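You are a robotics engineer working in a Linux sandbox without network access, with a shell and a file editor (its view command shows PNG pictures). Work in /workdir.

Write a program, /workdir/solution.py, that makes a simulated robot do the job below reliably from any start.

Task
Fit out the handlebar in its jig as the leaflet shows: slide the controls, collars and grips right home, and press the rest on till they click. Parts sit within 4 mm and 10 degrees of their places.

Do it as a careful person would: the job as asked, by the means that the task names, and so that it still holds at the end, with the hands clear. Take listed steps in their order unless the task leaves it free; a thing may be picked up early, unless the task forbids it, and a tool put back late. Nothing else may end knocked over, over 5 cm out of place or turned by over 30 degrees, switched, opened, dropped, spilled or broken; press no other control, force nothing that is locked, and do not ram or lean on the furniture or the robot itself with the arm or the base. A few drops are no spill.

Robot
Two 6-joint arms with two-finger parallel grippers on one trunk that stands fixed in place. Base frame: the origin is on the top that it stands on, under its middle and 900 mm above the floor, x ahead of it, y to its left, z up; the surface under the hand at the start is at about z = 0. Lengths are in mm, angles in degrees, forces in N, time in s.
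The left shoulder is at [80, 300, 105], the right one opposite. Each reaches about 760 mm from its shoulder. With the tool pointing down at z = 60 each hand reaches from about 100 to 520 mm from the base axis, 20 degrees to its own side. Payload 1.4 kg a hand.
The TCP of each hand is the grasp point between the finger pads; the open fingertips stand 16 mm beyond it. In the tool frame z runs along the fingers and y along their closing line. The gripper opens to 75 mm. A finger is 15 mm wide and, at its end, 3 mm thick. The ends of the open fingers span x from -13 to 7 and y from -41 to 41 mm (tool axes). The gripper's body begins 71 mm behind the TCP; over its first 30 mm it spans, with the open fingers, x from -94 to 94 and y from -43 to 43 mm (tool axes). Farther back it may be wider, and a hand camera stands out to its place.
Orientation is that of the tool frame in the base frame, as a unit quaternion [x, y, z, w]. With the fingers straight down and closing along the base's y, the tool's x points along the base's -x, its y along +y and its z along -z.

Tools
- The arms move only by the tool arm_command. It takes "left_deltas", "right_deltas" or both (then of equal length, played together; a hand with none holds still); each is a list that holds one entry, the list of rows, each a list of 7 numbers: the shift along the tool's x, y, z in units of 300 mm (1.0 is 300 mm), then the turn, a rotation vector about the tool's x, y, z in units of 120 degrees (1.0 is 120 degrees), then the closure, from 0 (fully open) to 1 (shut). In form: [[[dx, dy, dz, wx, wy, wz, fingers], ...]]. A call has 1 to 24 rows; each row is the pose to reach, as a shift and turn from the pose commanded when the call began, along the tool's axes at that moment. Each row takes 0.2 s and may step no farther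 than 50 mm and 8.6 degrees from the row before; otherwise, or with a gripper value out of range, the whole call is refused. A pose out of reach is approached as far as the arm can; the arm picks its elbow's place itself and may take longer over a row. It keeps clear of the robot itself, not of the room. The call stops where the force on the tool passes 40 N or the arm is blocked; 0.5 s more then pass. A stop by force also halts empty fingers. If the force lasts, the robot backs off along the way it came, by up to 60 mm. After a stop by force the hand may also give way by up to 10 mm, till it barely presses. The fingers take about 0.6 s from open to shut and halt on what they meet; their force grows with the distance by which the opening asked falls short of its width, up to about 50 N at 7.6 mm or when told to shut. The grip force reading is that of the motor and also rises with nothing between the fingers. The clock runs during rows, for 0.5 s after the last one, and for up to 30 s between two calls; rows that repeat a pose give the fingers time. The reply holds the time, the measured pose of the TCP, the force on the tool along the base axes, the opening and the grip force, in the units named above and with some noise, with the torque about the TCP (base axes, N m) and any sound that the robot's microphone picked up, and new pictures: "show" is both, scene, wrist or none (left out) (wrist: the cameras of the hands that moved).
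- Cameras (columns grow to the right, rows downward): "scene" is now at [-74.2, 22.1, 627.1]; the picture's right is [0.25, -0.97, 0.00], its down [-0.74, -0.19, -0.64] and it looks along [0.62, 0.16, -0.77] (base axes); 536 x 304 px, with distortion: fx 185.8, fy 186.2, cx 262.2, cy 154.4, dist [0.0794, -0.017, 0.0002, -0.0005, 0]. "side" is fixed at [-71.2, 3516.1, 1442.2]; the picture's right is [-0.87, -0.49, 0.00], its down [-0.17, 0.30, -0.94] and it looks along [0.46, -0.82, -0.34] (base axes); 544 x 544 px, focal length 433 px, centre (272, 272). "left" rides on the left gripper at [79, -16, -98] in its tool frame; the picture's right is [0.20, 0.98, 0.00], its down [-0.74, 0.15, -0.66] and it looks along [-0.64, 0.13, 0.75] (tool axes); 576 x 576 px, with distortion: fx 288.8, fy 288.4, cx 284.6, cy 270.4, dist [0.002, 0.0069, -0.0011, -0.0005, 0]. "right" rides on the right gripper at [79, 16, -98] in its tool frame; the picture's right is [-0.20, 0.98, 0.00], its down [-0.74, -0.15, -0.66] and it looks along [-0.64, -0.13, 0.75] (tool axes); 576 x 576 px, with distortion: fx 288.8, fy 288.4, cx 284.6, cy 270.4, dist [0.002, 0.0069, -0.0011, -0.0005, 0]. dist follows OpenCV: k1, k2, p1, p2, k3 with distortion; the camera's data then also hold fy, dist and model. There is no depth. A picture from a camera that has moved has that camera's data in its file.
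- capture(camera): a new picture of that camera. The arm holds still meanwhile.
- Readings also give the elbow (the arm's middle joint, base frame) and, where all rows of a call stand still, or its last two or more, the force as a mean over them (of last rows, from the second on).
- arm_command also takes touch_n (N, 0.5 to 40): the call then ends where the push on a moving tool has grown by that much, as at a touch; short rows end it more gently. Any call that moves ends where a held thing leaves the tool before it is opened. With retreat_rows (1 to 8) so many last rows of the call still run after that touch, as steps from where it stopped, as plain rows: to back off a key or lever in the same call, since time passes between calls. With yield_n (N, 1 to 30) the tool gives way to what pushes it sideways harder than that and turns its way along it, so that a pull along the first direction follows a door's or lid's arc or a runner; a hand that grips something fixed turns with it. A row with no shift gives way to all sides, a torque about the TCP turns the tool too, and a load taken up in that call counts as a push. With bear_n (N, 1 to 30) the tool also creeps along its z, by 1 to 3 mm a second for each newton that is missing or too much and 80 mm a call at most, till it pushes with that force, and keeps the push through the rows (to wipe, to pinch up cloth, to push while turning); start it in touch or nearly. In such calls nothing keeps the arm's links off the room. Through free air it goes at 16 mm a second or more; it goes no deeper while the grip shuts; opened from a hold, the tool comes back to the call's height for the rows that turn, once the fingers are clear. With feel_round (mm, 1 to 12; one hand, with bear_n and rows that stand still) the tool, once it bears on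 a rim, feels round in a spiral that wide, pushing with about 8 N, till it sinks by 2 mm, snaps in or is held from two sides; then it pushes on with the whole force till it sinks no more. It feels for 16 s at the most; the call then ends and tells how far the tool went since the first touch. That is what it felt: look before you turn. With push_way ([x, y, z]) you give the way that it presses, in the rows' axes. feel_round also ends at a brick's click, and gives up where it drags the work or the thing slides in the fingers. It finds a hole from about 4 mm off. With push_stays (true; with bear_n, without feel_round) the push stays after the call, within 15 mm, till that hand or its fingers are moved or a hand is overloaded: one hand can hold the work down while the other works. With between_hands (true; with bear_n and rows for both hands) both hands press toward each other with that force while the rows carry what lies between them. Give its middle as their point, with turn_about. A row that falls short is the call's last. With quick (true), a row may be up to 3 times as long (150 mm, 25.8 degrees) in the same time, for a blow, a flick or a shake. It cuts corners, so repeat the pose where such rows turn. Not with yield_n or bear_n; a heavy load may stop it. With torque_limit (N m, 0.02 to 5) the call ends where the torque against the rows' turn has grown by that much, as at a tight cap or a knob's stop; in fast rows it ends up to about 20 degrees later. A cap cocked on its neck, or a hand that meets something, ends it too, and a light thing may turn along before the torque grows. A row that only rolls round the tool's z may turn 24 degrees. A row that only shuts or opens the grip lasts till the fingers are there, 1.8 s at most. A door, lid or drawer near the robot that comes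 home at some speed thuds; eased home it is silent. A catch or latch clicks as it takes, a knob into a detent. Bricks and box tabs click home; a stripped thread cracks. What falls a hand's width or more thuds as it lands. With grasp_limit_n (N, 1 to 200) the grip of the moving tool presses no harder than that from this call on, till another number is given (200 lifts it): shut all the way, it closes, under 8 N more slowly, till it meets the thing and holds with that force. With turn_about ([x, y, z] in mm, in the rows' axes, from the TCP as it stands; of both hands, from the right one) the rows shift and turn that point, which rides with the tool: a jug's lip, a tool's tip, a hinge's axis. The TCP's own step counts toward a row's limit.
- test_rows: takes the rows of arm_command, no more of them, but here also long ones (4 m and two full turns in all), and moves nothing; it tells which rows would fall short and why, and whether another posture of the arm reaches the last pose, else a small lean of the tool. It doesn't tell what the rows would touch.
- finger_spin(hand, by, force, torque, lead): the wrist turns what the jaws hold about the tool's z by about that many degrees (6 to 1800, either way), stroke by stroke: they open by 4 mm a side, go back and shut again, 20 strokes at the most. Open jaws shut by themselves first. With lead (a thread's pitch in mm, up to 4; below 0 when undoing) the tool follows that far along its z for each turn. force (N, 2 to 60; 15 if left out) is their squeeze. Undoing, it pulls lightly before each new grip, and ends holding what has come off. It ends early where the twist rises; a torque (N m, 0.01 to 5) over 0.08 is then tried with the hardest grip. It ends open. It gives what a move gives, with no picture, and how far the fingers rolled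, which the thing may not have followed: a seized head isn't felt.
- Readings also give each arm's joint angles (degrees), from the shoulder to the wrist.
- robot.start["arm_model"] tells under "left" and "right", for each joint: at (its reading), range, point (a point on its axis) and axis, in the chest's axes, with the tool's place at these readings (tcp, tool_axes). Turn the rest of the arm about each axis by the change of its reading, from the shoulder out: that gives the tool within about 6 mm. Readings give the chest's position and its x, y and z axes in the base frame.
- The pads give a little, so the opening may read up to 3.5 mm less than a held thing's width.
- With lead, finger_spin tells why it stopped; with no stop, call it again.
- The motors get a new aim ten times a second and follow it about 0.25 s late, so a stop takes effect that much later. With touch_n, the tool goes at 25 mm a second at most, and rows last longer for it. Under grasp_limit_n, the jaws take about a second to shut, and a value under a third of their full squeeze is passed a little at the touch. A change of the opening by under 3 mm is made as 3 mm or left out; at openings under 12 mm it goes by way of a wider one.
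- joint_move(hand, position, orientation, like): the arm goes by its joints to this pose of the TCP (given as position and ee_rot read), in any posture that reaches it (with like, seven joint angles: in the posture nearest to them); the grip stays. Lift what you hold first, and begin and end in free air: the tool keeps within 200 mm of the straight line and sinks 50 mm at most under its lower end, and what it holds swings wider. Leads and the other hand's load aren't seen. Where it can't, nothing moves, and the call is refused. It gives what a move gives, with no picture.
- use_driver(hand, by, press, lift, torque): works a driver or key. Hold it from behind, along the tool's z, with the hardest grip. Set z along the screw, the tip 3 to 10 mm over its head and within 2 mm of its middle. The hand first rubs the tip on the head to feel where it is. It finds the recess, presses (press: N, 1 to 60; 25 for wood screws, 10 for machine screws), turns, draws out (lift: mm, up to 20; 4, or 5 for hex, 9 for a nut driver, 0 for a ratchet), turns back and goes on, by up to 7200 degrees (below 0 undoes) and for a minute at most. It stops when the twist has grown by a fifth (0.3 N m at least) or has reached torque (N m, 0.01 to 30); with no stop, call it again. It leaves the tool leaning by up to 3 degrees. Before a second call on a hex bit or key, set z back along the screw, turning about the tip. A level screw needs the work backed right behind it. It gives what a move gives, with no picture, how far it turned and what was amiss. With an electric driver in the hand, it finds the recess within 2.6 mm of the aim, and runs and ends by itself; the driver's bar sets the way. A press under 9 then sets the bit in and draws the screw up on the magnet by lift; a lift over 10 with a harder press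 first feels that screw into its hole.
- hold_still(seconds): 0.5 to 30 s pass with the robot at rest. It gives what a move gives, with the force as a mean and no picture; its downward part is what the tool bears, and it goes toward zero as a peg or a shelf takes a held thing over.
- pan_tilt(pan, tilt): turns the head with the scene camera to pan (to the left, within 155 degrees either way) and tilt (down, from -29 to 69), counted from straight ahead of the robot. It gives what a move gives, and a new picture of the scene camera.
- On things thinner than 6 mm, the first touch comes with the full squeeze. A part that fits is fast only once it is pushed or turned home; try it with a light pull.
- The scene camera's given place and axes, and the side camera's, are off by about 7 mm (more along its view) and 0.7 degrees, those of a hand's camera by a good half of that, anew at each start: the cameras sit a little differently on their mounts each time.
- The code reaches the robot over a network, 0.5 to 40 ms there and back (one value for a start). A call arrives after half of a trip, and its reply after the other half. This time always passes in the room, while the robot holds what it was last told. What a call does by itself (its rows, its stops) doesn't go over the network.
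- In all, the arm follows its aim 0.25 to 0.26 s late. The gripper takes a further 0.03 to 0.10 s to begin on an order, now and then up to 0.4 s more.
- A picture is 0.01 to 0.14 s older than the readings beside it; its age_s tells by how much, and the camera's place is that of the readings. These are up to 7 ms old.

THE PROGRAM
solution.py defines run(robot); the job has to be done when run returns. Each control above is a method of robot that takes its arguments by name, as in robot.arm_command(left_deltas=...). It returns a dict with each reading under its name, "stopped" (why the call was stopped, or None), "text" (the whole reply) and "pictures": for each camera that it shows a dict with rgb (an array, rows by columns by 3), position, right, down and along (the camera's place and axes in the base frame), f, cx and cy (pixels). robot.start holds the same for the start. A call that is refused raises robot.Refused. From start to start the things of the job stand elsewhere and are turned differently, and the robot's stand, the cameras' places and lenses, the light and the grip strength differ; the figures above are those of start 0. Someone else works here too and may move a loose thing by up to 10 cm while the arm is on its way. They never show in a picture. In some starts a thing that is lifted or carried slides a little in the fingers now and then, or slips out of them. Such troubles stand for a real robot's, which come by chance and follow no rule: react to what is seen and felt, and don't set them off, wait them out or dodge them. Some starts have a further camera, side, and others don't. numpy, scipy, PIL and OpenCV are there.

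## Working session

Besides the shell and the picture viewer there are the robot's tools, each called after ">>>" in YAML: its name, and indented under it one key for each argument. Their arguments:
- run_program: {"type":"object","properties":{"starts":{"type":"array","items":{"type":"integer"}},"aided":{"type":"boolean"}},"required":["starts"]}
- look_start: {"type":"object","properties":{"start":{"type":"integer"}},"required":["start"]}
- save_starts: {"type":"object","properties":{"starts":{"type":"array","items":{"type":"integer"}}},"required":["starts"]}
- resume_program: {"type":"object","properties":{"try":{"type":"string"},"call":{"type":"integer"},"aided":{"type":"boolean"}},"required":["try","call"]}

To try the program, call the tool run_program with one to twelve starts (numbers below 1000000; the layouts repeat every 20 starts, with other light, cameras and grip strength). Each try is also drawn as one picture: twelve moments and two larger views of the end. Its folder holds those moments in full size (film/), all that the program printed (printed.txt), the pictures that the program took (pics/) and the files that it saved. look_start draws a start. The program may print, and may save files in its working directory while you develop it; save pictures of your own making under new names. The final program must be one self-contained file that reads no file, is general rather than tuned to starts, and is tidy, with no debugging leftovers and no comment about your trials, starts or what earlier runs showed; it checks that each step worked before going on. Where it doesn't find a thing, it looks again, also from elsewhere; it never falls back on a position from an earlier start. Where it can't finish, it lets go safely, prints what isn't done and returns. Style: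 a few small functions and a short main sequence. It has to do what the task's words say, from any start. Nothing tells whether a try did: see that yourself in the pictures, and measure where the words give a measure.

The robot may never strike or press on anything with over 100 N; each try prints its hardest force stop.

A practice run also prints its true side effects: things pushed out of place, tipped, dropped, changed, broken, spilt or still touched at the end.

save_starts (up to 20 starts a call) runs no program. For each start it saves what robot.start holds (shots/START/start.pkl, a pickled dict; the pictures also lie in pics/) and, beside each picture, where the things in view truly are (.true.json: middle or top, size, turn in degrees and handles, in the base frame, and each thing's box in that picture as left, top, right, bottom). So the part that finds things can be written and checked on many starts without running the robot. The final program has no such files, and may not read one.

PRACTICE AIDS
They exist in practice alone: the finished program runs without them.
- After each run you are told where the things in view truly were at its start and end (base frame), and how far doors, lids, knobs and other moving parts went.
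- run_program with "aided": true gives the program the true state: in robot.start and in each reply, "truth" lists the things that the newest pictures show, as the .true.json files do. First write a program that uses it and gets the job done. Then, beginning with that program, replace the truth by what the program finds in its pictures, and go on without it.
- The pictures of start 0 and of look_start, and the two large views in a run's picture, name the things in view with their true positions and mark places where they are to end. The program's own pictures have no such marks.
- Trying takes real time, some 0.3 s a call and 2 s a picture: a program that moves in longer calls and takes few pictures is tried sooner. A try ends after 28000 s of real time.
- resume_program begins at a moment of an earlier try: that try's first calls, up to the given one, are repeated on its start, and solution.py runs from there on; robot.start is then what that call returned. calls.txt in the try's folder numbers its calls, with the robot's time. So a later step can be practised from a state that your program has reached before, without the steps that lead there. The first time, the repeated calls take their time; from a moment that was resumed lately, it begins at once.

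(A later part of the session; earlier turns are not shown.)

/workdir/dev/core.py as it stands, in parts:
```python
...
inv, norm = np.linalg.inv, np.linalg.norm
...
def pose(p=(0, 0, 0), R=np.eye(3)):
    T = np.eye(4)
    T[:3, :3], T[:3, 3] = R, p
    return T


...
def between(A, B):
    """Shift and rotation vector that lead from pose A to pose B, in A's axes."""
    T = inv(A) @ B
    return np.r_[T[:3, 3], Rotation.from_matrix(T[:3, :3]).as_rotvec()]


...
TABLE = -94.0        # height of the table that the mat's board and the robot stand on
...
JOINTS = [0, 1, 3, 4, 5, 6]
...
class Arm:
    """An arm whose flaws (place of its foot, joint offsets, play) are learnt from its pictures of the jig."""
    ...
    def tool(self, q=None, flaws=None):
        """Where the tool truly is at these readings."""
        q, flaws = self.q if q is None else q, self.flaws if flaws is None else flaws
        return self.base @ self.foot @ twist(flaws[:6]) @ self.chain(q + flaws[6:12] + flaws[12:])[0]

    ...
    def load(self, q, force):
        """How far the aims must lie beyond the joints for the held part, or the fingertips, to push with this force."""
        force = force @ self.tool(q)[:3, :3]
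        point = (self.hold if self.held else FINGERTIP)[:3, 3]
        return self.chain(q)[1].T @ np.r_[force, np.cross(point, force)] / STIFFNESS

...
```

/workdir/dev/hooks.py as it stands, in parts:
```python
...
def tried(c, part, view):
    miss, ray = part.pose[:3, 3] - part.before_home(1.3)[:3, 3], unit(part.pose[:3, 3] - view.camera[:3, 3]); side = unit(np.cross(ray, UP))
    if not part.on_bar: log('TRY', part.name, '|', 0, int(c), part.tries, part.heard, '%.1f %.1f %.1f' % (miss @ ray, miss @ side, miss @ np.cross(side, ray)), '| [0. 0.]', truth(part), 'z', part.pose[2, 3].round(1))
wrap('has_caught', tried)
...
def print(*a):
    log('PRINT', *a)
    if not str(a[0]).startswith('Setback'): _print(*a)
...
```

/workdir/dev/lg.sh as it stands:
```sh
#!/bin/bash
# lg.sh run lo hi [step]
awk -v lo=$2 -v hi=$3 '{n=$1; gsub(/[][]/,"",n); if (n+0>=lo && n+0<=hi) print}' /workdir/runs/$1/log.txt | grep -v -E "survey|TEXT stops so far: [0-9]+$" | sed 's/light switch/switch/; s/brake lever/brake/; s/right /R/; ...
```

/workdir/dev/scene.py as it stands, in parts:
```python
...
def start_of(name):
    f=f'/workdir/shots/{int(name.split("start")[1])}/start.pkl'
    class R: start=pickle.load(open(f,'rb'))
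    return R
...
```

View /tmp/c.png

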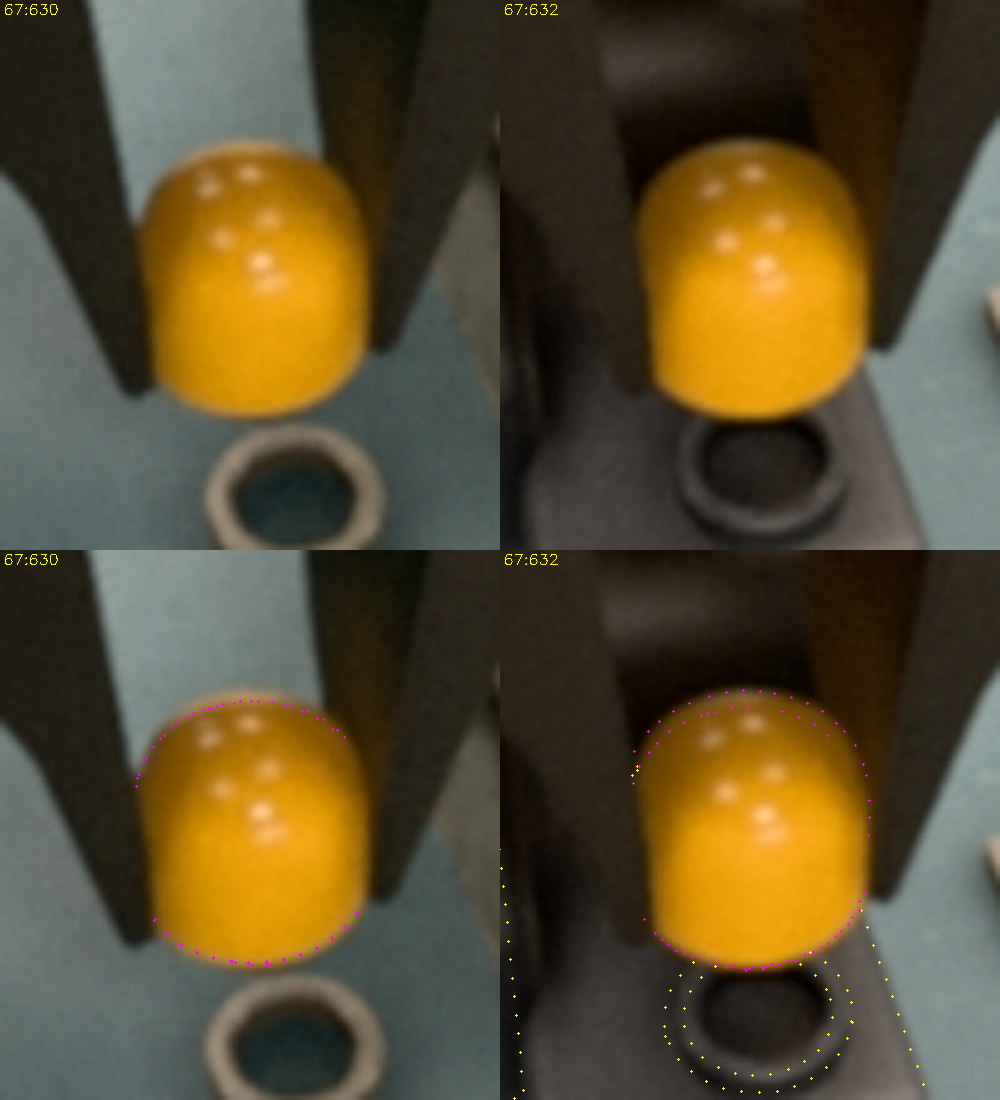

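```bash
cd /workdir; for s in 39 46 47 50 64 65 66 67 68 69 70 71; do echo "== $s"; W=150 dev/lg.sh 020_start$s 0 9999 | grep -E "held [RL]signal|TRY [RL]signal" | awk '{k=$3; if ($2=="held") {c[k]++; if (c[k]<=2) print} else {t[k]++; if (t[k]<=1) print}}' | sed 's/rel.*tcp/tcp/; s/f \[[^]]*\]//; s/| \[0. 0.\]//' | cut -c1-110; done; cat dev/t66.py
```

```text
== 39
== 46
[477] held Rsignal q j77 94 93 tcp [-0.6 -3.2 25.4]  op 18.1 d [-0.3 -0.4 0.5] -90 t 0
[479] held Rsignal q j72 73 77 tcp [-0.6 -3.3 25.3]  op 18.1 d [0.3 -0. -0.3] -90 t 0
[490] TRY Rsignal | 0 1 1 0.0 -0.2 -0.4 0.3  d [-0.3 -1.1 0.3] -90 t 0 z -2.9
[515] held Lsignal q 60 70 tcp [-2.4 7.6 24.5]  op 18.2 d [-2.8 2.1 0.6] -90 t 0
[517] held Lsignal q j60 j61 61 72 tcp [-2. 7.7 24.6]  op 18.2 d [-1.5 2.9 1.8] -90 t 0
[530] TRY Lsignal | 0 1 1 0.0 -0.3 0.8 0.6  d [0.1 0.3 -0.1] -90 t 1 z -2.5
== 47
[465] held Rsignal q j75 71 76 tcp [-2.2 -7.8 22.2]  op 18.1 d [-0.4 -1.8 -0.2] -90 t 1
[467] held Rsignal q j62 j62 51 64 tcp [-2.2 -7.7 22.2]  op 18.1 d [-0.5 -2.1 0.8] -90 t 0
[480] TRY Rsignal | 0 1 1 0.0 0.9 0.1 0.2  d [0.8 -0.8 -0.1] -90 t 1 z -3.5
[502] held Lsignal q 96 91 tcp [1.1 4.8 25.9]  op 18.5 d [1.6 1.9 1.3] -90 t 1
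[504] held Lsignal q j64 j66 69 83 tcp [0.9 4.6 26.1]  op 18.1 d [0.1 1.1 1.6] -89 t 1
[513] TRY Lsignal | 0 1 1 0.0 1.6 -0.9 0.2  d [0.4 0.5 1.5] -90 t 0 z -4.1
== 50
[607] held Rsignal q j83 96 93 tcp [-0.3 -1.6 25.4]  op 18.8 d [-0.6 -0.1 -0.1] -90 t 0
[609] held Rsignal q j71 72 96 tcp [0.3 0.1 23.3]  op 18.8 d [0.2 0.5 -1.3] -90 t 1
[620] TRY Rsignal | 0 1 1 0.0 -1.9 -0.4 0.2  d [-0.2 0. -1. ] -90 t 0 z -1.6
[645] held Lsignal q 63 68 tcp [-2.1 6.1 26.8]  op 18.2 d [-1.1 3.8 0.3] -90 t 1
[647] held Lsignal q j62 j62 64 79 tcp [-1.7 6.2 26.9]  op 18.2 d [-1.4 3.5 2.1] -89 t 0
[661] TRY Lsignal | 0 1 1 0.0 -0.8 -0.5 -0.1  d [1. -0.9 -0.7] -90 t 1 z -2.9
== 64
[476] held Rsignal q j66 90 88 tcp [-0.5 -1.7 27.2]  op 19.1 d [-1.1 -0.8 0.2] -90 t 1
[478] held Rsignal q j70 60 89 tcp [0.4 2. 23. ]  op 19.1 d [0.4 1.5 -1.9] -90 t 0
[491] TRY Rsignal | 0 0 1 0.0 -3.1 0.8 0.4  d [0.7 1.7 -3. ] -90 t 1 z -0.5
[564] held Lsignal q 86 94 tcp [-0.1 5.1 26.4]  op 19.1 d [2.3 4.4 0.6] -90 t 2
[566] held Lsignal q j69 68 65 tcp [-0.4 4.8 26.7]  op 19.1 d [-0.6 2.5 1.2] -90 t 0
[580] TRY Lsignal | 0 0 1 0.0 -9.8 0.3 -0.5  d [1.1 -2.3 -2.4] -90 t 2 z 2.8
== 65
[485] held Rsignal q j70 96 96 tcp [-0.7 -1.4 25.4]  op 18.5 d [0.3 1.4 -0.2] -90 t 0
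[487] held Rsignal q j72 90 93 tcp [-0.5 -1.4 25.5]  op 18.5 d [-0.5 -0.5 -0.1] -90 t 1
[496] TRY Rsignal | 0 1 1 0.0 0.7 0.5 0.3  d [0.4 -0.5 -0.1] -90 t 0 z -3.5
[522] held Lsignal q 71 79 tcp [-2.5 8.5 23.7]  op 18.5 d [1.1 3.4 -0. ] -90 t 1
[524] held Lsignal q j61 j62 60 75 tcp [-2.4 8.5 23.6]  op 18.2 d [-0.3 1.4 -0.2] -90 t 0
[537] TRY Lsignal | 0 1 1 0.0 -1.3 0.8 0.4  d [0.4 -0.6 -0.3] -89 t 0 z -2.3
== 66
[485] held Rsignal q j70 81 81 tcp [-1.7 -6.4 24.3]  op 18.0 d [0.6 1.4 -0.3] -90 t 0
[487] held Rsignal q j62 j62 75 66 tcp [-1.2 -6.5 24.4]  op 18.0 d [0.7 -0.6 0.4] -90 t 0
[501] TRY Rsignal | 0 1 1 0.0 0.1 0.3 0.3  d [1. -0. -0.6] -90 t 0 z -3.0
[522] held Lsignal q 87 87 tcp [1.3 4.9 25.2]  op 18.0 d [-2.5 1.1 -0. ] -90 t 0
[524] held Lsignal q j69 75 88 tcp [1. 4.8 25.3]  op 18.0 d [-0.5 0.4 0.6] -90 t 1
[533] TRY Lsignal | 0 1 1 0.0 0.3 -0.9 0.5  d [0.3 -0.3 0.4] -90 t 0 z -3.0
== 67
[630] held Rsignal q 93 93 tcp [-0.7 -2.6 24.1]  op 18.3 d [-1.3 -1.8 -1.8] -90 t 2
[632] held Rsignal q j68 58 89 tcp [0.4 1.9 19.1]  op 18.3 d [0.4 2.5 -2.6] -90 t 1
[639] TRY Rsignal | 0 0 1 0.0 -3.9 -0.1 0.1  d [1. 2.5 -3.3] -91 t 0 z -0.2
== 68
[480] held Rsignal q j80 96 96 tcp [-0.4 -2. 25.9]  op 18.5 d [-0.7 -0.5 0.6] -90 t 1
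[482] held Rsignal q j72 51 86 tcp [0.4 0.5 22.9]  op 18.5 d [0.2 1.1 -1.8] -90 t 1
[491] TRY Rsignal | 0 1 1 0.0 -1.4 0.5 0.6  d [0.8 0.5 -1.8] -90 t 1 z -1.8
[516] held Lsignal q 81 78 tcp [-2.4 7.6 22.8]  op 18.3 d [-5.6 2.8 0.8] -90 t 0
[518] held Lsignal q j60 j60 68 77 tcp [-2.3 7.5 22.8]  op 18.3 d [-1.2 3.4 1.4] -89 t 0
[529] TRY Lsignal | 0 1 1 0.0 -0.5 0.6 0.3  d [-0.1 0.9 0.1] -89 t 0 z -2.7
== 69
[467] held Rsignal q j69 93 93 tcp [-1.1 -2.1 25.1]  op 18.2 d [-1.8 -0.1 1.1] -90 t 0
[469] held Rsignal q j68 89 96 tcp [-0.9 -2. 25.2]  op 18.2 d [-0.4 -1.2 0.7] -90 t 1
[479] TRY Rsignal | 0 1 1 0.0 1.4 0.8 0.2  d [-0. -0.7 0.5] -90 t 0 z -4.1
[501] held Lsignal q 65 66 tcp [-2.3 6.8 25.3]  op 18.2 d [-0.6 4.6 0.3] -90 t 0
[503] held Lsignal q j61 j62 54 79 tcp [-0.6 4.1 23.7]  op 18.2 d [0.1 0.9 -0.5] -89 t 1
[516] TRY Lsignal | 0 1 1 0.0 -0.3 1.0 0.5  d [0.3 1.4 0.1] -90 t 1 z -2.7
== 70
== 71
[529] held Rsignal q j73 61 81 tcp [-2. -6.7 22.4]  op 18.2 d [-0.5 -0.3 -1. ] -90 t 0
[531] held Rsignal q j63 j62 70 59 tcp [-1.6 -6.8 22.6]  op 18.2 d [0. -0.7 0.1] -90 t 1
[541] TRY Rsignal | 0 1 1 0.0 0.7 -0.2 0.4  d [1.2 -0.7 -0.4] -90 t 1 z -3.2
[565] held Lsignal q 88 88 tcp [-0.3 5.5 25.5]  op 18.4 d [-1.4 0.8 0.3] -90 t 1
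[567] held Lsignal q j67 70 91 tcp [0.3 2.4 23.3]  op 18.4 d [-0.1 -0.8 -1.6] -89 t 0
[574] TRY Lsignal | 0 1 1 0.0 -1.9 -0.4 0.6  d [1. -2. -1.] -90 t 1 z -1.6
# refit the signal's / key's shape to views in which the jig gives the camera's pose and the truth gives the part's
exec(open('/workdir/dev/scene.py').read())
dotted=lambda q:np.zeros((1,3)); Picture.search=lambda s,p,n,T,sp:T
kind=sys.argv[1]; V=[]
for s in range(52,64):
    R=Run(f'019_start{s}'); L=states(R); n={}
    for c,e in L.items():
        if kind not in e['name'] or norm(e['rel'][:3])>45: continue
        F=[f for f in R.fits if f['call']==c]; J=[f for f in F if f['group'][0][0]=='JIG']; P=[f for f in F if f['group'][0][0]==kind.upper()]
        if not J or not P or max(f['out'][2] for f in J)<0.66: continue
        if e['tag']=='held' and (e['rel'][2]<9 or e['tilt']>13): continue
        k=(e['name'],e['tag']); n[k]=n.get(k,0)+1
        if n[k]>(3 if e['tag']=='held' else 1): continue
        W=max(J,key=lambda f:f['out'][2])['out'][0]; T=P[0]['out'][0].copy()
        home=[p for p in leaflet() if p.name==e['name']][0].home if not V else V[0]['homes'][e['name']]
        T[:3,3]=carry(W,home[:3,3]+e['rel'][:3]+e['d'])
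        V.append(dict(pic=R.picture(c),T0=T,T=T,others=shapes(P[0]['others']),tag=k,s=s,c=c,homes=V[0]['homes'] if V else {p.name:p.home for p in leaflet()}))
print(len(V))
def signal(p):
    r,z0,z1,top,rp,zb,flat=p
    return Shape(lathe([(0,z0),(r,z0)]+[(flat+(r-flat)*np.cos(a),z1+(top-z1)*np.sin(a)) for a in np.linspace(0,np.pi/2,6)]+[(0,top)]),lathe([(0,zb),(rp,zb),(rp,z0)]))
def key(p):
    r,zb,z1,top,rt=p
    return Shape(lathe([(0,zb),(r,zb),(r,z1),(rt,top),(0,top)]))
make=globals()[kind]; p=np.array({'signal':[9.9,5.8,16.3,23.3,6.2,0,0.1],'key':[6.8,0,13.2,14.6,5.4]}[kind])
def cost(p):
    S=make(p); out=[]
    for v in V:
        pts,nr=v['pic'].visible([(S,np.eye(4))],v['T'],v['others'])
        if len(pts)<5: continue
        off,st=v['pic'].nearest_edges(v['pic'].project(carry(v['T'],pts)),nr,3)
        out.append(np.mean(np.minimum(st/0.3,1)/(1+(off/1.0)**2)))
    return -np.mean(out)
def refit(p,free=False):
    S=make(p); E=collections.defaultdict(list)
    for v in V:
        ray=np.r_[unit(carry(inv(v['T0']),np.zeros(3))),0,0,0]
        T,_,q=v['pic'].fit([(S,np.eye(4))],v['T0'],doubt(0.4,(1,1,0.01))+(16*np.outer(ray,ray) if free else 0),v['others'])
        if not free: v['T']=T
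        E[v['tag']].append((norm(T[:3,3])-norm(v['T0'][:3,3]),q,*between(v['T0'],T)[:3]))
    for k,e in E.items(): print('  ',k,len(e),'depth %.1f sd %.1f q %.2f'%(np.mean(e,0)[0],np.std(e,0)[0],np.mean(e,0)[1]),np.mean(e,0)[2:])
import collections
refit(p,True)
for it,step in enumerate((0.6,0.6,0.3,0.3,0.15)):
    with open(os.devnull,'w') as f:
        so=sys.stdout; sys.stdout=f; refit(p); sys.stdout=so
    best=cost(p)
    for i in range(len(p)):
        for sg in (1,-1):
            moved=False
            while True:
                t=p.copy(); t[i]+=sg*step; c=cost(t) if t[-1]>0 else 0
                if c>=best: break
                p,best,moved=t,c,True
            if moved: break
    print(p.round(2).tolist(),round(best,3),flush=True)
refit(p,True)
```

```bash
cd /workdir; cat > dev/t75.py <<'E'
import sys,pickle,glob,numpy as np,re
np.set_printoptions(precision=1,suppress=True,linewidth=200)
for d in sorted(glob.glob('/workdir/runs/0[12][079]_start*/rec.pkl')):
    rec=pickle.load(open(d,'rb'))['rec']; out=[]
    for s in ('left','right'):
        Q=np.array([r[s+'_joint angles'] for n,k,r in rec]); A=np.array([np.degrees(r['aims'][s][0]) for n,k,r in rec])
        out.append('%s q %.1f aim %.1f'%(s,Q[:,4].max(),A[:,3].max()))
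    print(d.split('/')[3],out)
E
python dev/t75.py | tail -24; ls shots | head -30; python - <<'E'
import pickle,glob
for f in sorted(glob.glob('/workdir/shots/*/start.pkl'))[:3]:
    s=pickle.load(open(f,'rb')); print(f,s['arm_model']['right']['range'])
E
```

```text
019_start52 ['left q 85.0 aim 85.6', 'right q 87.4 aim 87.9']
019_start53 ['left q 87.0 aim 87.6', 'right q 87.2 aim 87.5']
019_start54 ['left q 82.1 aim 83.0', 'right q 86.8 aim 87.5']
019_start55 ['left q 84.4 aim 85.2', 'right q 87.5 aim 87.7']
019_start56 ['left q 87.4 aim 87.6', 'right q 88.9 aim 87.8']
019_start57 ['left q 78.7 aim 79.1', 'right q 87.4 aim 87.9']
019_start58 ['left q 80.8 aim 80.7', 'right q 86.7 aim 87.5']
019_start59 ['left q 83.7 aim 83.9', 'right q 86.9 aim 87.9']
019_start60 ['left q 79.5 aim 80.4', 'right q 87.4 aim 87.6']
019_start61 ['left q 86.9 aim 87.7', 'right q 87.3 aim 87.9']
019_start62 ['left q 83.1 aim 83.7', 'right q 87.5 aim 87.8']
019_start63 ['left q 79.3 aim 80.0', 'right q 87.0 aim 87.6']
020_start39 ['left q 83.8 aim 84.3', 'right q 87.1 aim 87.6']
020_start46 ['left q 84.9 aim 85.5', 'right q 84.4 aim 85.1']
020_start47 ['left q 87.0 aim 87.8', 'right q 81.9 aim 82.9']
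020_start50 ['left q 87.0 aim 87.7', 'right q 86.6 aim 87.4']
020_start64 ['left q 86.7 aim 87.6', 'right q 84.6 aim 86.3']
020_start65 ['left q 86.9 aim 87.9', 'right q 86.1 aim 86.8']
020_start66 ['left q 87.1 aim 87.8', 'right q 83.3 aim 84.3']
020_start67 ['left q 87.2 aim 87.8', 'right q 88.0 aim 88.0']
020_start68 ['left q 85.7 aim 86.3', 'right q 84.9 aim 85.3']
020_start69 ['left q 85.8 aim 86.5', 'right q 86.2 aim 87.4']
020_start70 ['left q 88.2 aim 88.0', 'right q 79.3 aim 81.5']
020_start71 ['left q 86.9 aim 87.4', 'right q 81.3 aim 82.1']
0
1
10
11
12
13
14
15
16
17
18
19
2
3
32
34
38
39
4
40
41
43
44
45
46
47
48
49
5
50
/workdir/shots/0/start.pkl [[-148.0, 173.0], [-88.0, 118.0], [0.0, 0.0], [2.0, 175.0], [-88.0, 88.0], [2.0, 178.0], [-118.0, 118.0]]
/workdir/shots/1/start.pkl [[-148.0, 173.0], [-88.0, 118.0], [0.0, 0.0], [2.0, 175.0], [-88.0, 88.0], [2.0, 178.0], [-118.0, 118.0]]
/workdir/shots/10/start.pkl [[-148.0, 173.0], [-88.0, 118.0], [0.0, 0.0], [2.0, 175.0], [-88.0, 88.0], [2.0, 178.0], [-118.0, 118.0]]
```

```bash
cd /workdir; cat dev/scene.py; cat mk.sh; cat dev/sim.py | head -60
```

```text
# reconstructs the scene of recorded runs from the truth: for each picture call, side, fitted parts, held part
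exec(open('/workdir/dev/rp.py').read().split("if __name__")[0]); import re
exec('KNOWN'+open('/workdir/dev/hooks.py').read().split('\nKNOWN')[1].split('\nmain')[0])
O=np.array([250,70,94.])
def mid(p,T): sk=carry(T,p.shape.skin); return (sk.min(0)+sk.max(0))/2
def start_of(name):
    f=f'/workdir/shots/{int(name.split("start")[1])}/start.pkl'
    class R: start=pickle.load(open(f,'rb'))
    return R
def states(R):
    """yields call, side, reply, info(tag, part name, true centre), parts status dict name->'mat'|'fit'|'other'"""
    L={}
    for l in open(R.dir+'/log.txt'):
        m=re.match(r'\[(\d+)\] (held|seen|UNSEEN) (.*) q (.*) rel \[(.*?)\] tcp \[(.*?)\].* true-est \[(.*)\] yaw (\S+) tilt (\S+)',l)
        if m: L[int(m[1])]=dict(tag=m[2],name=m[3],q=m[4],rel=np.array(m[5].split(),float),tcp=np.array(m[6].split(),float),d=np.array(m[7].split(),float),yaw=float(m[8]),tilt=float(m[9]))
    return L
END={'light switch':(-5,-65),'bell':(-4,65),'throttle':(-10,-83),'left collar':(0,97),'right collar':(0,-97),'left grip':(0,152),'right grip':(0,-152),'left end cap':(0,209.4),'right end cap':(0,-209.6),'display':(6,0),'cover':(6,0),'key':(-40,0),'lamp':(67,0)}
def key_of(p): return {'end cap':'cap','signal':'signal','lever':'brake'}.get(p.name.split(' ',1)[-1],p.name.split()[-1])
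def truth_of(p,truth,near):
    k=key_of(p); c=[t for t in truth or [] if k in t['name'] and (k not in('grip','display') or t['name'].split()[-1]==k)]
    return min(c,key=lambda t:norm(t['centre']-O-near),default=None)
def rest(p):
    return p.at_rest()
def walk(name):
    """yields (call, side, reply, kw, parts, work(log entry or None), shift) for every call; parts carry .state"""
    R=Run(name); L=states(R); parts=leaflet(); byname={p.name:p for p in parts}; order=[]
    for l in open(R.dir+'/log.txt'):
        m=re.match(r'\[(\d+)\] PLAN (.*) (left|right) t',l)
        if m: order.append((int(m[1]),m[2]))
    for p in parts:
        p.start=pose(np.r_[np.subtract(KNOWN[p.name],(250,70)),0],p.home[:3,:3])@p.lying; p.pose=p.start; p.state='mat'; p.true=mid(p,p.start); p.begun=False
    shift=np.zeros(3)
    for i,(n,k,r) in enumerate(R.rec):
        c=i+1; work=[nm for cc,nm in order if cc<c][-1:] ; e=L.get(c)
        for nm in work: byname[nm].begun=True
        if k.get('show'):
            for p in parts:
                tr=r.get('truth') or []
                if p.shape is SIGNAL:
                    o=[x for x in parts if x.shape is SIGNAL and x is not p][0]
                    tr=[t for t in tr if norm(t['centre']-O-o.true)>3 or p.name not in work and norm(t['centre']-O-p.true)<norm(t['centre']-O-o.true)]
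                    if p.name not in work: tr=[t for t in tr if norm(t['centre']-O-p.true)<8]
                t=truth_of(p,tr,p.true)
                if t is not None and (np.sign(t['centre'][1]-70)==np.sign(p.true[1]) or p.shape not in(COLLAR,GRIP,CAP)): p.true=t['centre']-O
            done=[p for p in parts if p.begun and p.name not in work and norm((p.true-mid(p,rest(p))-shift)[[0,2]])<8 and abs((p.true-mid(p,rest(p))-shift)[1])<12]
            use=[p for p in done if p.shape not in (BRAKE,SIGNAL)]
            if len(use)>2:
                E=np.array([p.true[:2]-END[p.name] for p in use]); Y=np.array([END[p.name][1] for p in use])
                a,b=np.linalg.lstsq(np.c_[np.ones(len(Y)),Y],E[:,0],rcond=None)[0]; at=byname[work[0]].home[1,3] if work else 0
                shift=np.array([(a+b*at)*(abs(E[:,0]).max()>1),np.mean(E[:,1])*(abs(np.mean(E[:,1]))>0.6),0])
            for p in parts:
                if p in done: p.state,p.pose='fit',rest(p)
                elif norm(p.true-mid(p,p.start))<6: p.state,p.pose='mat',p.start
                else: p.state,p.pose='other',pose(p.true-mid(p,pose(R=p.home[:3,:3])),p.home[:3,:3])
            if e:
                p=byname[e['name']]; e['part']=p
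                if p.state=='fit' and (e['tag']=='held'): p.state='other'
        yield c,R.side.get(c),r,k,parts,e,shift,R
class Replay(View):
    def __init__(s,arm,shot):
        Picture.__init__(s,shot); s.camera=arm.tool()@arm.mount; s.hand=[(shape,inv(arm.mount)@T) for shape,T in hand(arm.opening)]
def movers(arms,k):
    return [a for sd,a in arms.items() if sd+'_deltas' in k or k.get('hand')==sd]
def seat(arm,R,c):
    f=[f for f in R.fits if f['call']==c and f['group'][0][0]=='JIG']
    if len(f)>=5 and f[4]['spread'][0,0]>150:
        T=inv(f[4]['guess'])@inv(arm.mount); arm.base=T@inv(arm.foot@arm.chain(arm.q)[0]); arm.located=True
#!/bin/bash
cd /workdir; cat src/[a-g]_*.py > dev/core.py
if [ -n "$1" ]; then cat dev/core.py dev/hooks.py dev/$1.py > solution.py; else cat src/*.py > solution.py; fi
python -m py_compile solution.py
# offline kinematic stand-in: perfect arm, no pictures; checks planning only.  usage: sim.py exp [start]
import pickle,time,sys,os
os.chdir('/tmp')
exec(open('/workdir/dev/core.py').read())
class R:
    start=pickle.load(open('/workdir/shots/%s/start.pkl'%(sys.argv[2] if len(sys.argv)>2 else 0),'rb')); Refused=Exception
_course=Arm.course; ROWS=[0]; N=[0]
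def course(s,path,pace,force=np.zeros(3),shake=0):
    c=_course(s,path,pace,force,shake); s.next=np.array(path[-1]); P=[s.chain(a)[0] for a in [s.aim,*c]]; ROWS[0]+=len(c)+5; N[0]+=1+len(c)//22
    st=np.array([between(A,B) for A,B in zip(P,P[1:])]); assert norm(st[:,:3],axis=1).max()<50 and norm(st[:,3:],axis=1).max()<0.15,st
    m=np.degrees(np.minimum(c-s.limits[:,0],s.limits[:,1]-c).min(0))
    if m.min()<0.1: print('   AT LIMIT',m,force)
    if norm(force)==36 and VERB: print('   36N load deg',np.degrees(s.load(s.next,force)),'margin',m)
    if np.ndim(pace) and VERB: print('   travel',s.side,len(c),'rows top',max(s.tool(q)[2,3] for q in path).round(),'to',s.tool(s.next)[:3,3],round(s.leeway(s.tool(s.next))))
    s.f=norm(force); return c
Arm.course=course; VERB='-v' in sys.argv
def play(courses,wait=0,**o):
    for a,c in courses.items():
        a.aim=c[-1]; a.q=getattr(a,'next',a.q); a.opening=a.asked or max(a.width-1.5,0)
        if a.work and getattr(a,'f',0)>=30 and ('-p' not in sys.argv or not a.width): a.work.heard=1
class View:
    def __init__(s,arm): ROWS[0]+=4; N[0]+=1; s.camera=arm.tool()@arm.mount
    def measure(s,shape,guess,*a): return guess,1
    def shown(s,*a): return 1
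def stand(s): ROWS[0]+=4; N[0]+=1; s.aim=s.q
Arm.stand=stand
def see_jig(*a): pass
def has_caught(*a): return True
def find_jig(arm,view): arm.base=pose((-250,-70,TABLE)); arm.located=True
def find(p,*a): p.pose=pose(np.r_[np.subtract(KNOWN[p.name],(250,70)),0],p.home[:3,:3])@p.lying; return True
exec(open('/workdir/dev/hooks.py').read()); exec(open(f'/workdir/dev/{sys.argv[1]}.py').read())
def log(*a):
    if a[0] in('PLAN','SETBACK in'): _print('t%.0f n%d'%(ROWS[0]*0.2,N[0]),*a)
t0=time.time(); experiment(R); print('sim s',ROWS[0]*0.2,'calls',N[0],'cpu',time.time()-t0)
```

>>> save_starts:
  starts: [64,65,66,67,68,69,70,71]

```text
shots/64: start.pkl, pics/000_scene.true.json, pics/000_right.true.json, pics/000_left.true.json, pics/000_side.true.json
shots/65: start.pkl, pics/000_scene.true.json, pics/000_right.true.json, pics/000_left.true.json, pics/000_side.true.json
shots/66: start.pkl, pics/000_scene.true.json, pics/000_right.true.json, pics/000_left.true.json, pics/000_side.true.json
shots/67: start.pkl, pics/000_scene.true.json, pics/000_right.true.json, pics/000_left.true.json, pics/000_side.true.json
shots/68: start.pkl, pics/000_scene.true.json, pics/000_right.true.json, pics/000_left.true.json, pics/000_side.true.json
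shots/69: start.pkl, pics/000_scene.true.json, pics/000_right.true.json, pics/000_left.true.json, pics/000_side.true.json
shots/70: start.pkl, pics/000_scene.true.json, pics/000_right.true.json, pics/000_left.true.json, pics/000_side.true.json
shots/71: start.pkl, pics/000_scene.true.json, pics/000_right.true.json, pics/000_left.true.json, pics/000_side.true.json
```

```bash
cd /workdir; export OMP_NUM_THREADS=1 OPENBLAS_NUM_THREADS=1; cat > dev/t76.py <<'E'
# batch fit of the arm's flaws from recorded jig fits
exec(open('/workdir/dev/scene.py').read())
from scipy.optimize import least_squares
for s in (39,46,47,50,64,65,66,67,68,69,70,71):
    name=f'020_start{s}'; d=pickle.load(open(f'/workdir/runs/{name}/rec.pkl','rb')); rec,fits=d['rec'],d['fits']
    Arm.find_mount=lambda s,shot:np.eye(4)
    for k,side in enumerate(('right','left')):
        a=Arm(start_of(name),side); a.mount=inv([f for f in fits if f['call']==0][k]['out'][0]); a.base=pose((-250,-70,TABLE))
        D={}
        for f in fits:
            if f['call']>25 and f['group'][0][0]=='JIG' and f['out'][2]>0.66 and side in (rec[f['call']-1][2].get('pictures') or {}):
                D[f['call']]=(np.radians(rec[f['call']-1][2][side+'_joint angles'])[JOINTS],f['out'][0])
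        D=list(D.values())[:60]
        def res(x):
            fl=np.r_[x,np.zeros(6)]
            return np.r_[np.concatenate([between(a.tool(q,fl)@a.mount,inv(T))*[1,1,1,150,150,150]/2.5 for q,T in D]),x/np.r_[15,15,8,np.radians([0.7,0.7,3]+[3]*6)]]
        x=least_squares(res,np.zeros(12),x_scale=np.r_[1,1,1,[0.01]*9]).x
        Q=np.array([r[side+'_joint angles'] for n,k,r in rec]); A=np.array([np.degrees(r['aims'][side][0]) for n,k,r in rec])
        print(s,side,len(D),x[:3],np.degrees(x[6:]),'max q %.1f aim %.1f'%(Q[:,4].max(),A[:,3].max()),'true max %.1f'%(Q[:,4].max()+np.degrees(x[9])))
E
python dev/t76.py
```

```text
39 right 16 [9.4 0.4 1.7] [-0.1 -0.3  1.2  2.2  1.4  1. ] max q 87.1 aim 87.6 true max 89.3
39 left 4 [-5.5  1.8 -1.4] [-0.1 -0.2 -0.8 -0.3  0.1  1.9] max q 83.8 aim 84.3 true max 83.5
46 right 42 [-8.3 -1.9  2.8] [-0.3 -0.7  0.8 -2.8 -2.   0. ] max q 84.4 aim 85.1 true max 81.6
46 left 24 [11.   2.7 -0.5] [0.3 0.4 0.6 1.8 0.4 1.3] max q 84.9 aim 85.5 true max 86.7
47 right 29 [6.2 0.1 2.1] [ 0.2 -0.6  0.7  0.3 -0.  -3.3] max q 81.9 aim 82.9 true max 82.2
47 left 33 [ 2.7 -0.1 -0.7] [ 0.2  0.3  0.2 -0.1  0.2 -2.4] max q 87.0 aim 87.8 true max 86.9
50 right 60 [16.9 -7.7  0.6] [-0.1  0.   0.9  3.4 -1.9  1.7] max q 86.6 aim 87.4 true max 90.0
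50 left 27 [11.9  1.2 -1.1] [0.5 0.2 0.1 2.5 2.3 3. ] max q 87.0 aim 87.7 true max 89.5
64 right 40 [22.3 -1.3 -1.4] [ 0.3 -0.3  1.2  3.7  0.9  0.6] max q 84.6 aim 86.3 true max 88.3
64 left 28 [-9.5  5.1  0. ] [ 0.3 -0.4 -0.4 -2.2 -0.2  2.9] max q 86.7 aim 87.6 true max 84.5
65 right 53 [ 8.1 -5.9  4.5] [ 0.4 -0.1  1.4  0.   0.5  3.4] max q 86.1 aim 86.8 true max 86.1
65 left 31 [ 1.7 -1.4 -1.9] [ 0.4  0.6 -0.3  0.5  1.3 -2.8] max q 86.9 aim 87.9 true max 87.4
66 right 34 [-9.1 -3.5  2.8] [-0.2 -0.7  0.4 -2.6 -2.  -0.1] max q 83.3 aim 84.3 true max 80.7
66 left 32 [12.2  2.9  1.3] [0.4 0.3 1.  1.5 0.7 1.6] max q 87.1 aim 87.8 true max 88.6
67 right 60 [ 6.8 -0.7  2.1] [ 0.3 -0.6  1.1 -0.2  0.2 -3. ] max q 88.0 aim 88.0 true max 87.8
67 left 29 [ 0.6 -0.7 -0.5] [ 0.1  0.7 -0.1 -0.1  0.1 -2.5] max q 87.2 aim 87.8 true max 87.1
68 right 54 [12.7  0.3  1.4] [ 0.5 -0.1  1.1  1.7  2.2  0.8] max q 84.9 aim 85.3 true max 86.6
68 left 28 [-6.3  4.1 -0.2] [ 0.3  0.2  0.3 -2.2  0.4  2.9] max q 85.7 aim 86.3 true max 83.5
69 right 44 [17.3 -2.3  2.6] [ 0.3 -0.5  1.6  2.1  1.2  2.6] max q 86.2 aim 87.4 true max 88.3
69 left 23 [ 3.9  1.  -1.2] [ 0.4  0.6 -0.4  1.   1.7  0.7] max q 85.8 aim 86.5 true max 86.8
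70 right 15 [ 18.9 -11.1  -1. ] [ 0.2 -0.5  0.5  3.7 -1.9  1.9] max q 79.3 aim 81.5 true max 83.0
70 left 7 [10.   2.  -0.2] [ 0.4 -0.   0.4  1.8  2.2  2.9] max q 88.2 aim 88.0 true max 90.0
71 right 28 [12.2 -3.1  2.6] [-0.1 -1.1  1.7  1.1 -1.2  2.1] max q 81.3 aim 82.1 true max 82.4
71 left 26 [ 2.1  1.5 -3.4] [ 0.2  0.1 -0.4  0.6  0.6  0.8] max q 86.9 aim 87.4 true max 87.5
```

```bash
cd /workdir; for d in runs/0{17,19,20}_start*; do awk -v d=$(basename $d) '/PLAN/{p=$3" "$4} />>/{s=$3} /heard:/{ if ($0 ~ /pop|thud|crack/) {x=$0; sub(/.*heard:/,"",x); sub(/ F .*/,"",x); print d,$1,p,s,x}}' $d/log.txt; done; cat runs/020_start*/log.txt | grep -o "TEXT [a-z_]* .* F " | sed 's/[0-9.]\+/N/g' | sort | uniq -c | sort -rn | head -20
```

```text
017_start32 [1020] left signal recover  pop
017_start39 [715] brake lever slide  pop
020_start50 [466] key right press  pop
020_start50 [482] key right press  pop
020_start64 [523] right signal insert  pop
    506 TEXT joint  F 
     73 TEXT arm_c heard: snap F 
     11 TEXT arm_c stopped in row N (left hand): the held thing left the tool; the commanded pose is now the measured one F 
      9 TEXT arm_c stopped in row N (right hand): the held thing left the tool; the commanded pose is now the measured one F 
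      4 TEXT arm_c the right forearm leant on something, up to N N F 
      4 TEXT arm_c stopped in row N (right hand): the arm was blocked (hand on something outside); the commanded pose is now the measured one F 
      3 TEXT arm_c heard: pop F 
      2 TEXT arm_c stopped in row N (left hand): the force on the tool passed its limit at N N (the readings are from after the stop); the commanded F 
      2 TEXT arm_c heard: snap, snap F 
      2 TEXT arm_c heard: snap | stopped in row N (left hand): the arm was blocked; the commanded pose is now the measured one F 
      1 TEXT arm_c left hand out of reach, approached as far as the arm can: row N (row N: joint N at its end (N is at the shoulder); short by N m F 
      1 TEXT arm_c heard: snap | stopped in row N (right hand): the arm was blocked (hand on something outside); the commanded pose is now the measur F 
```

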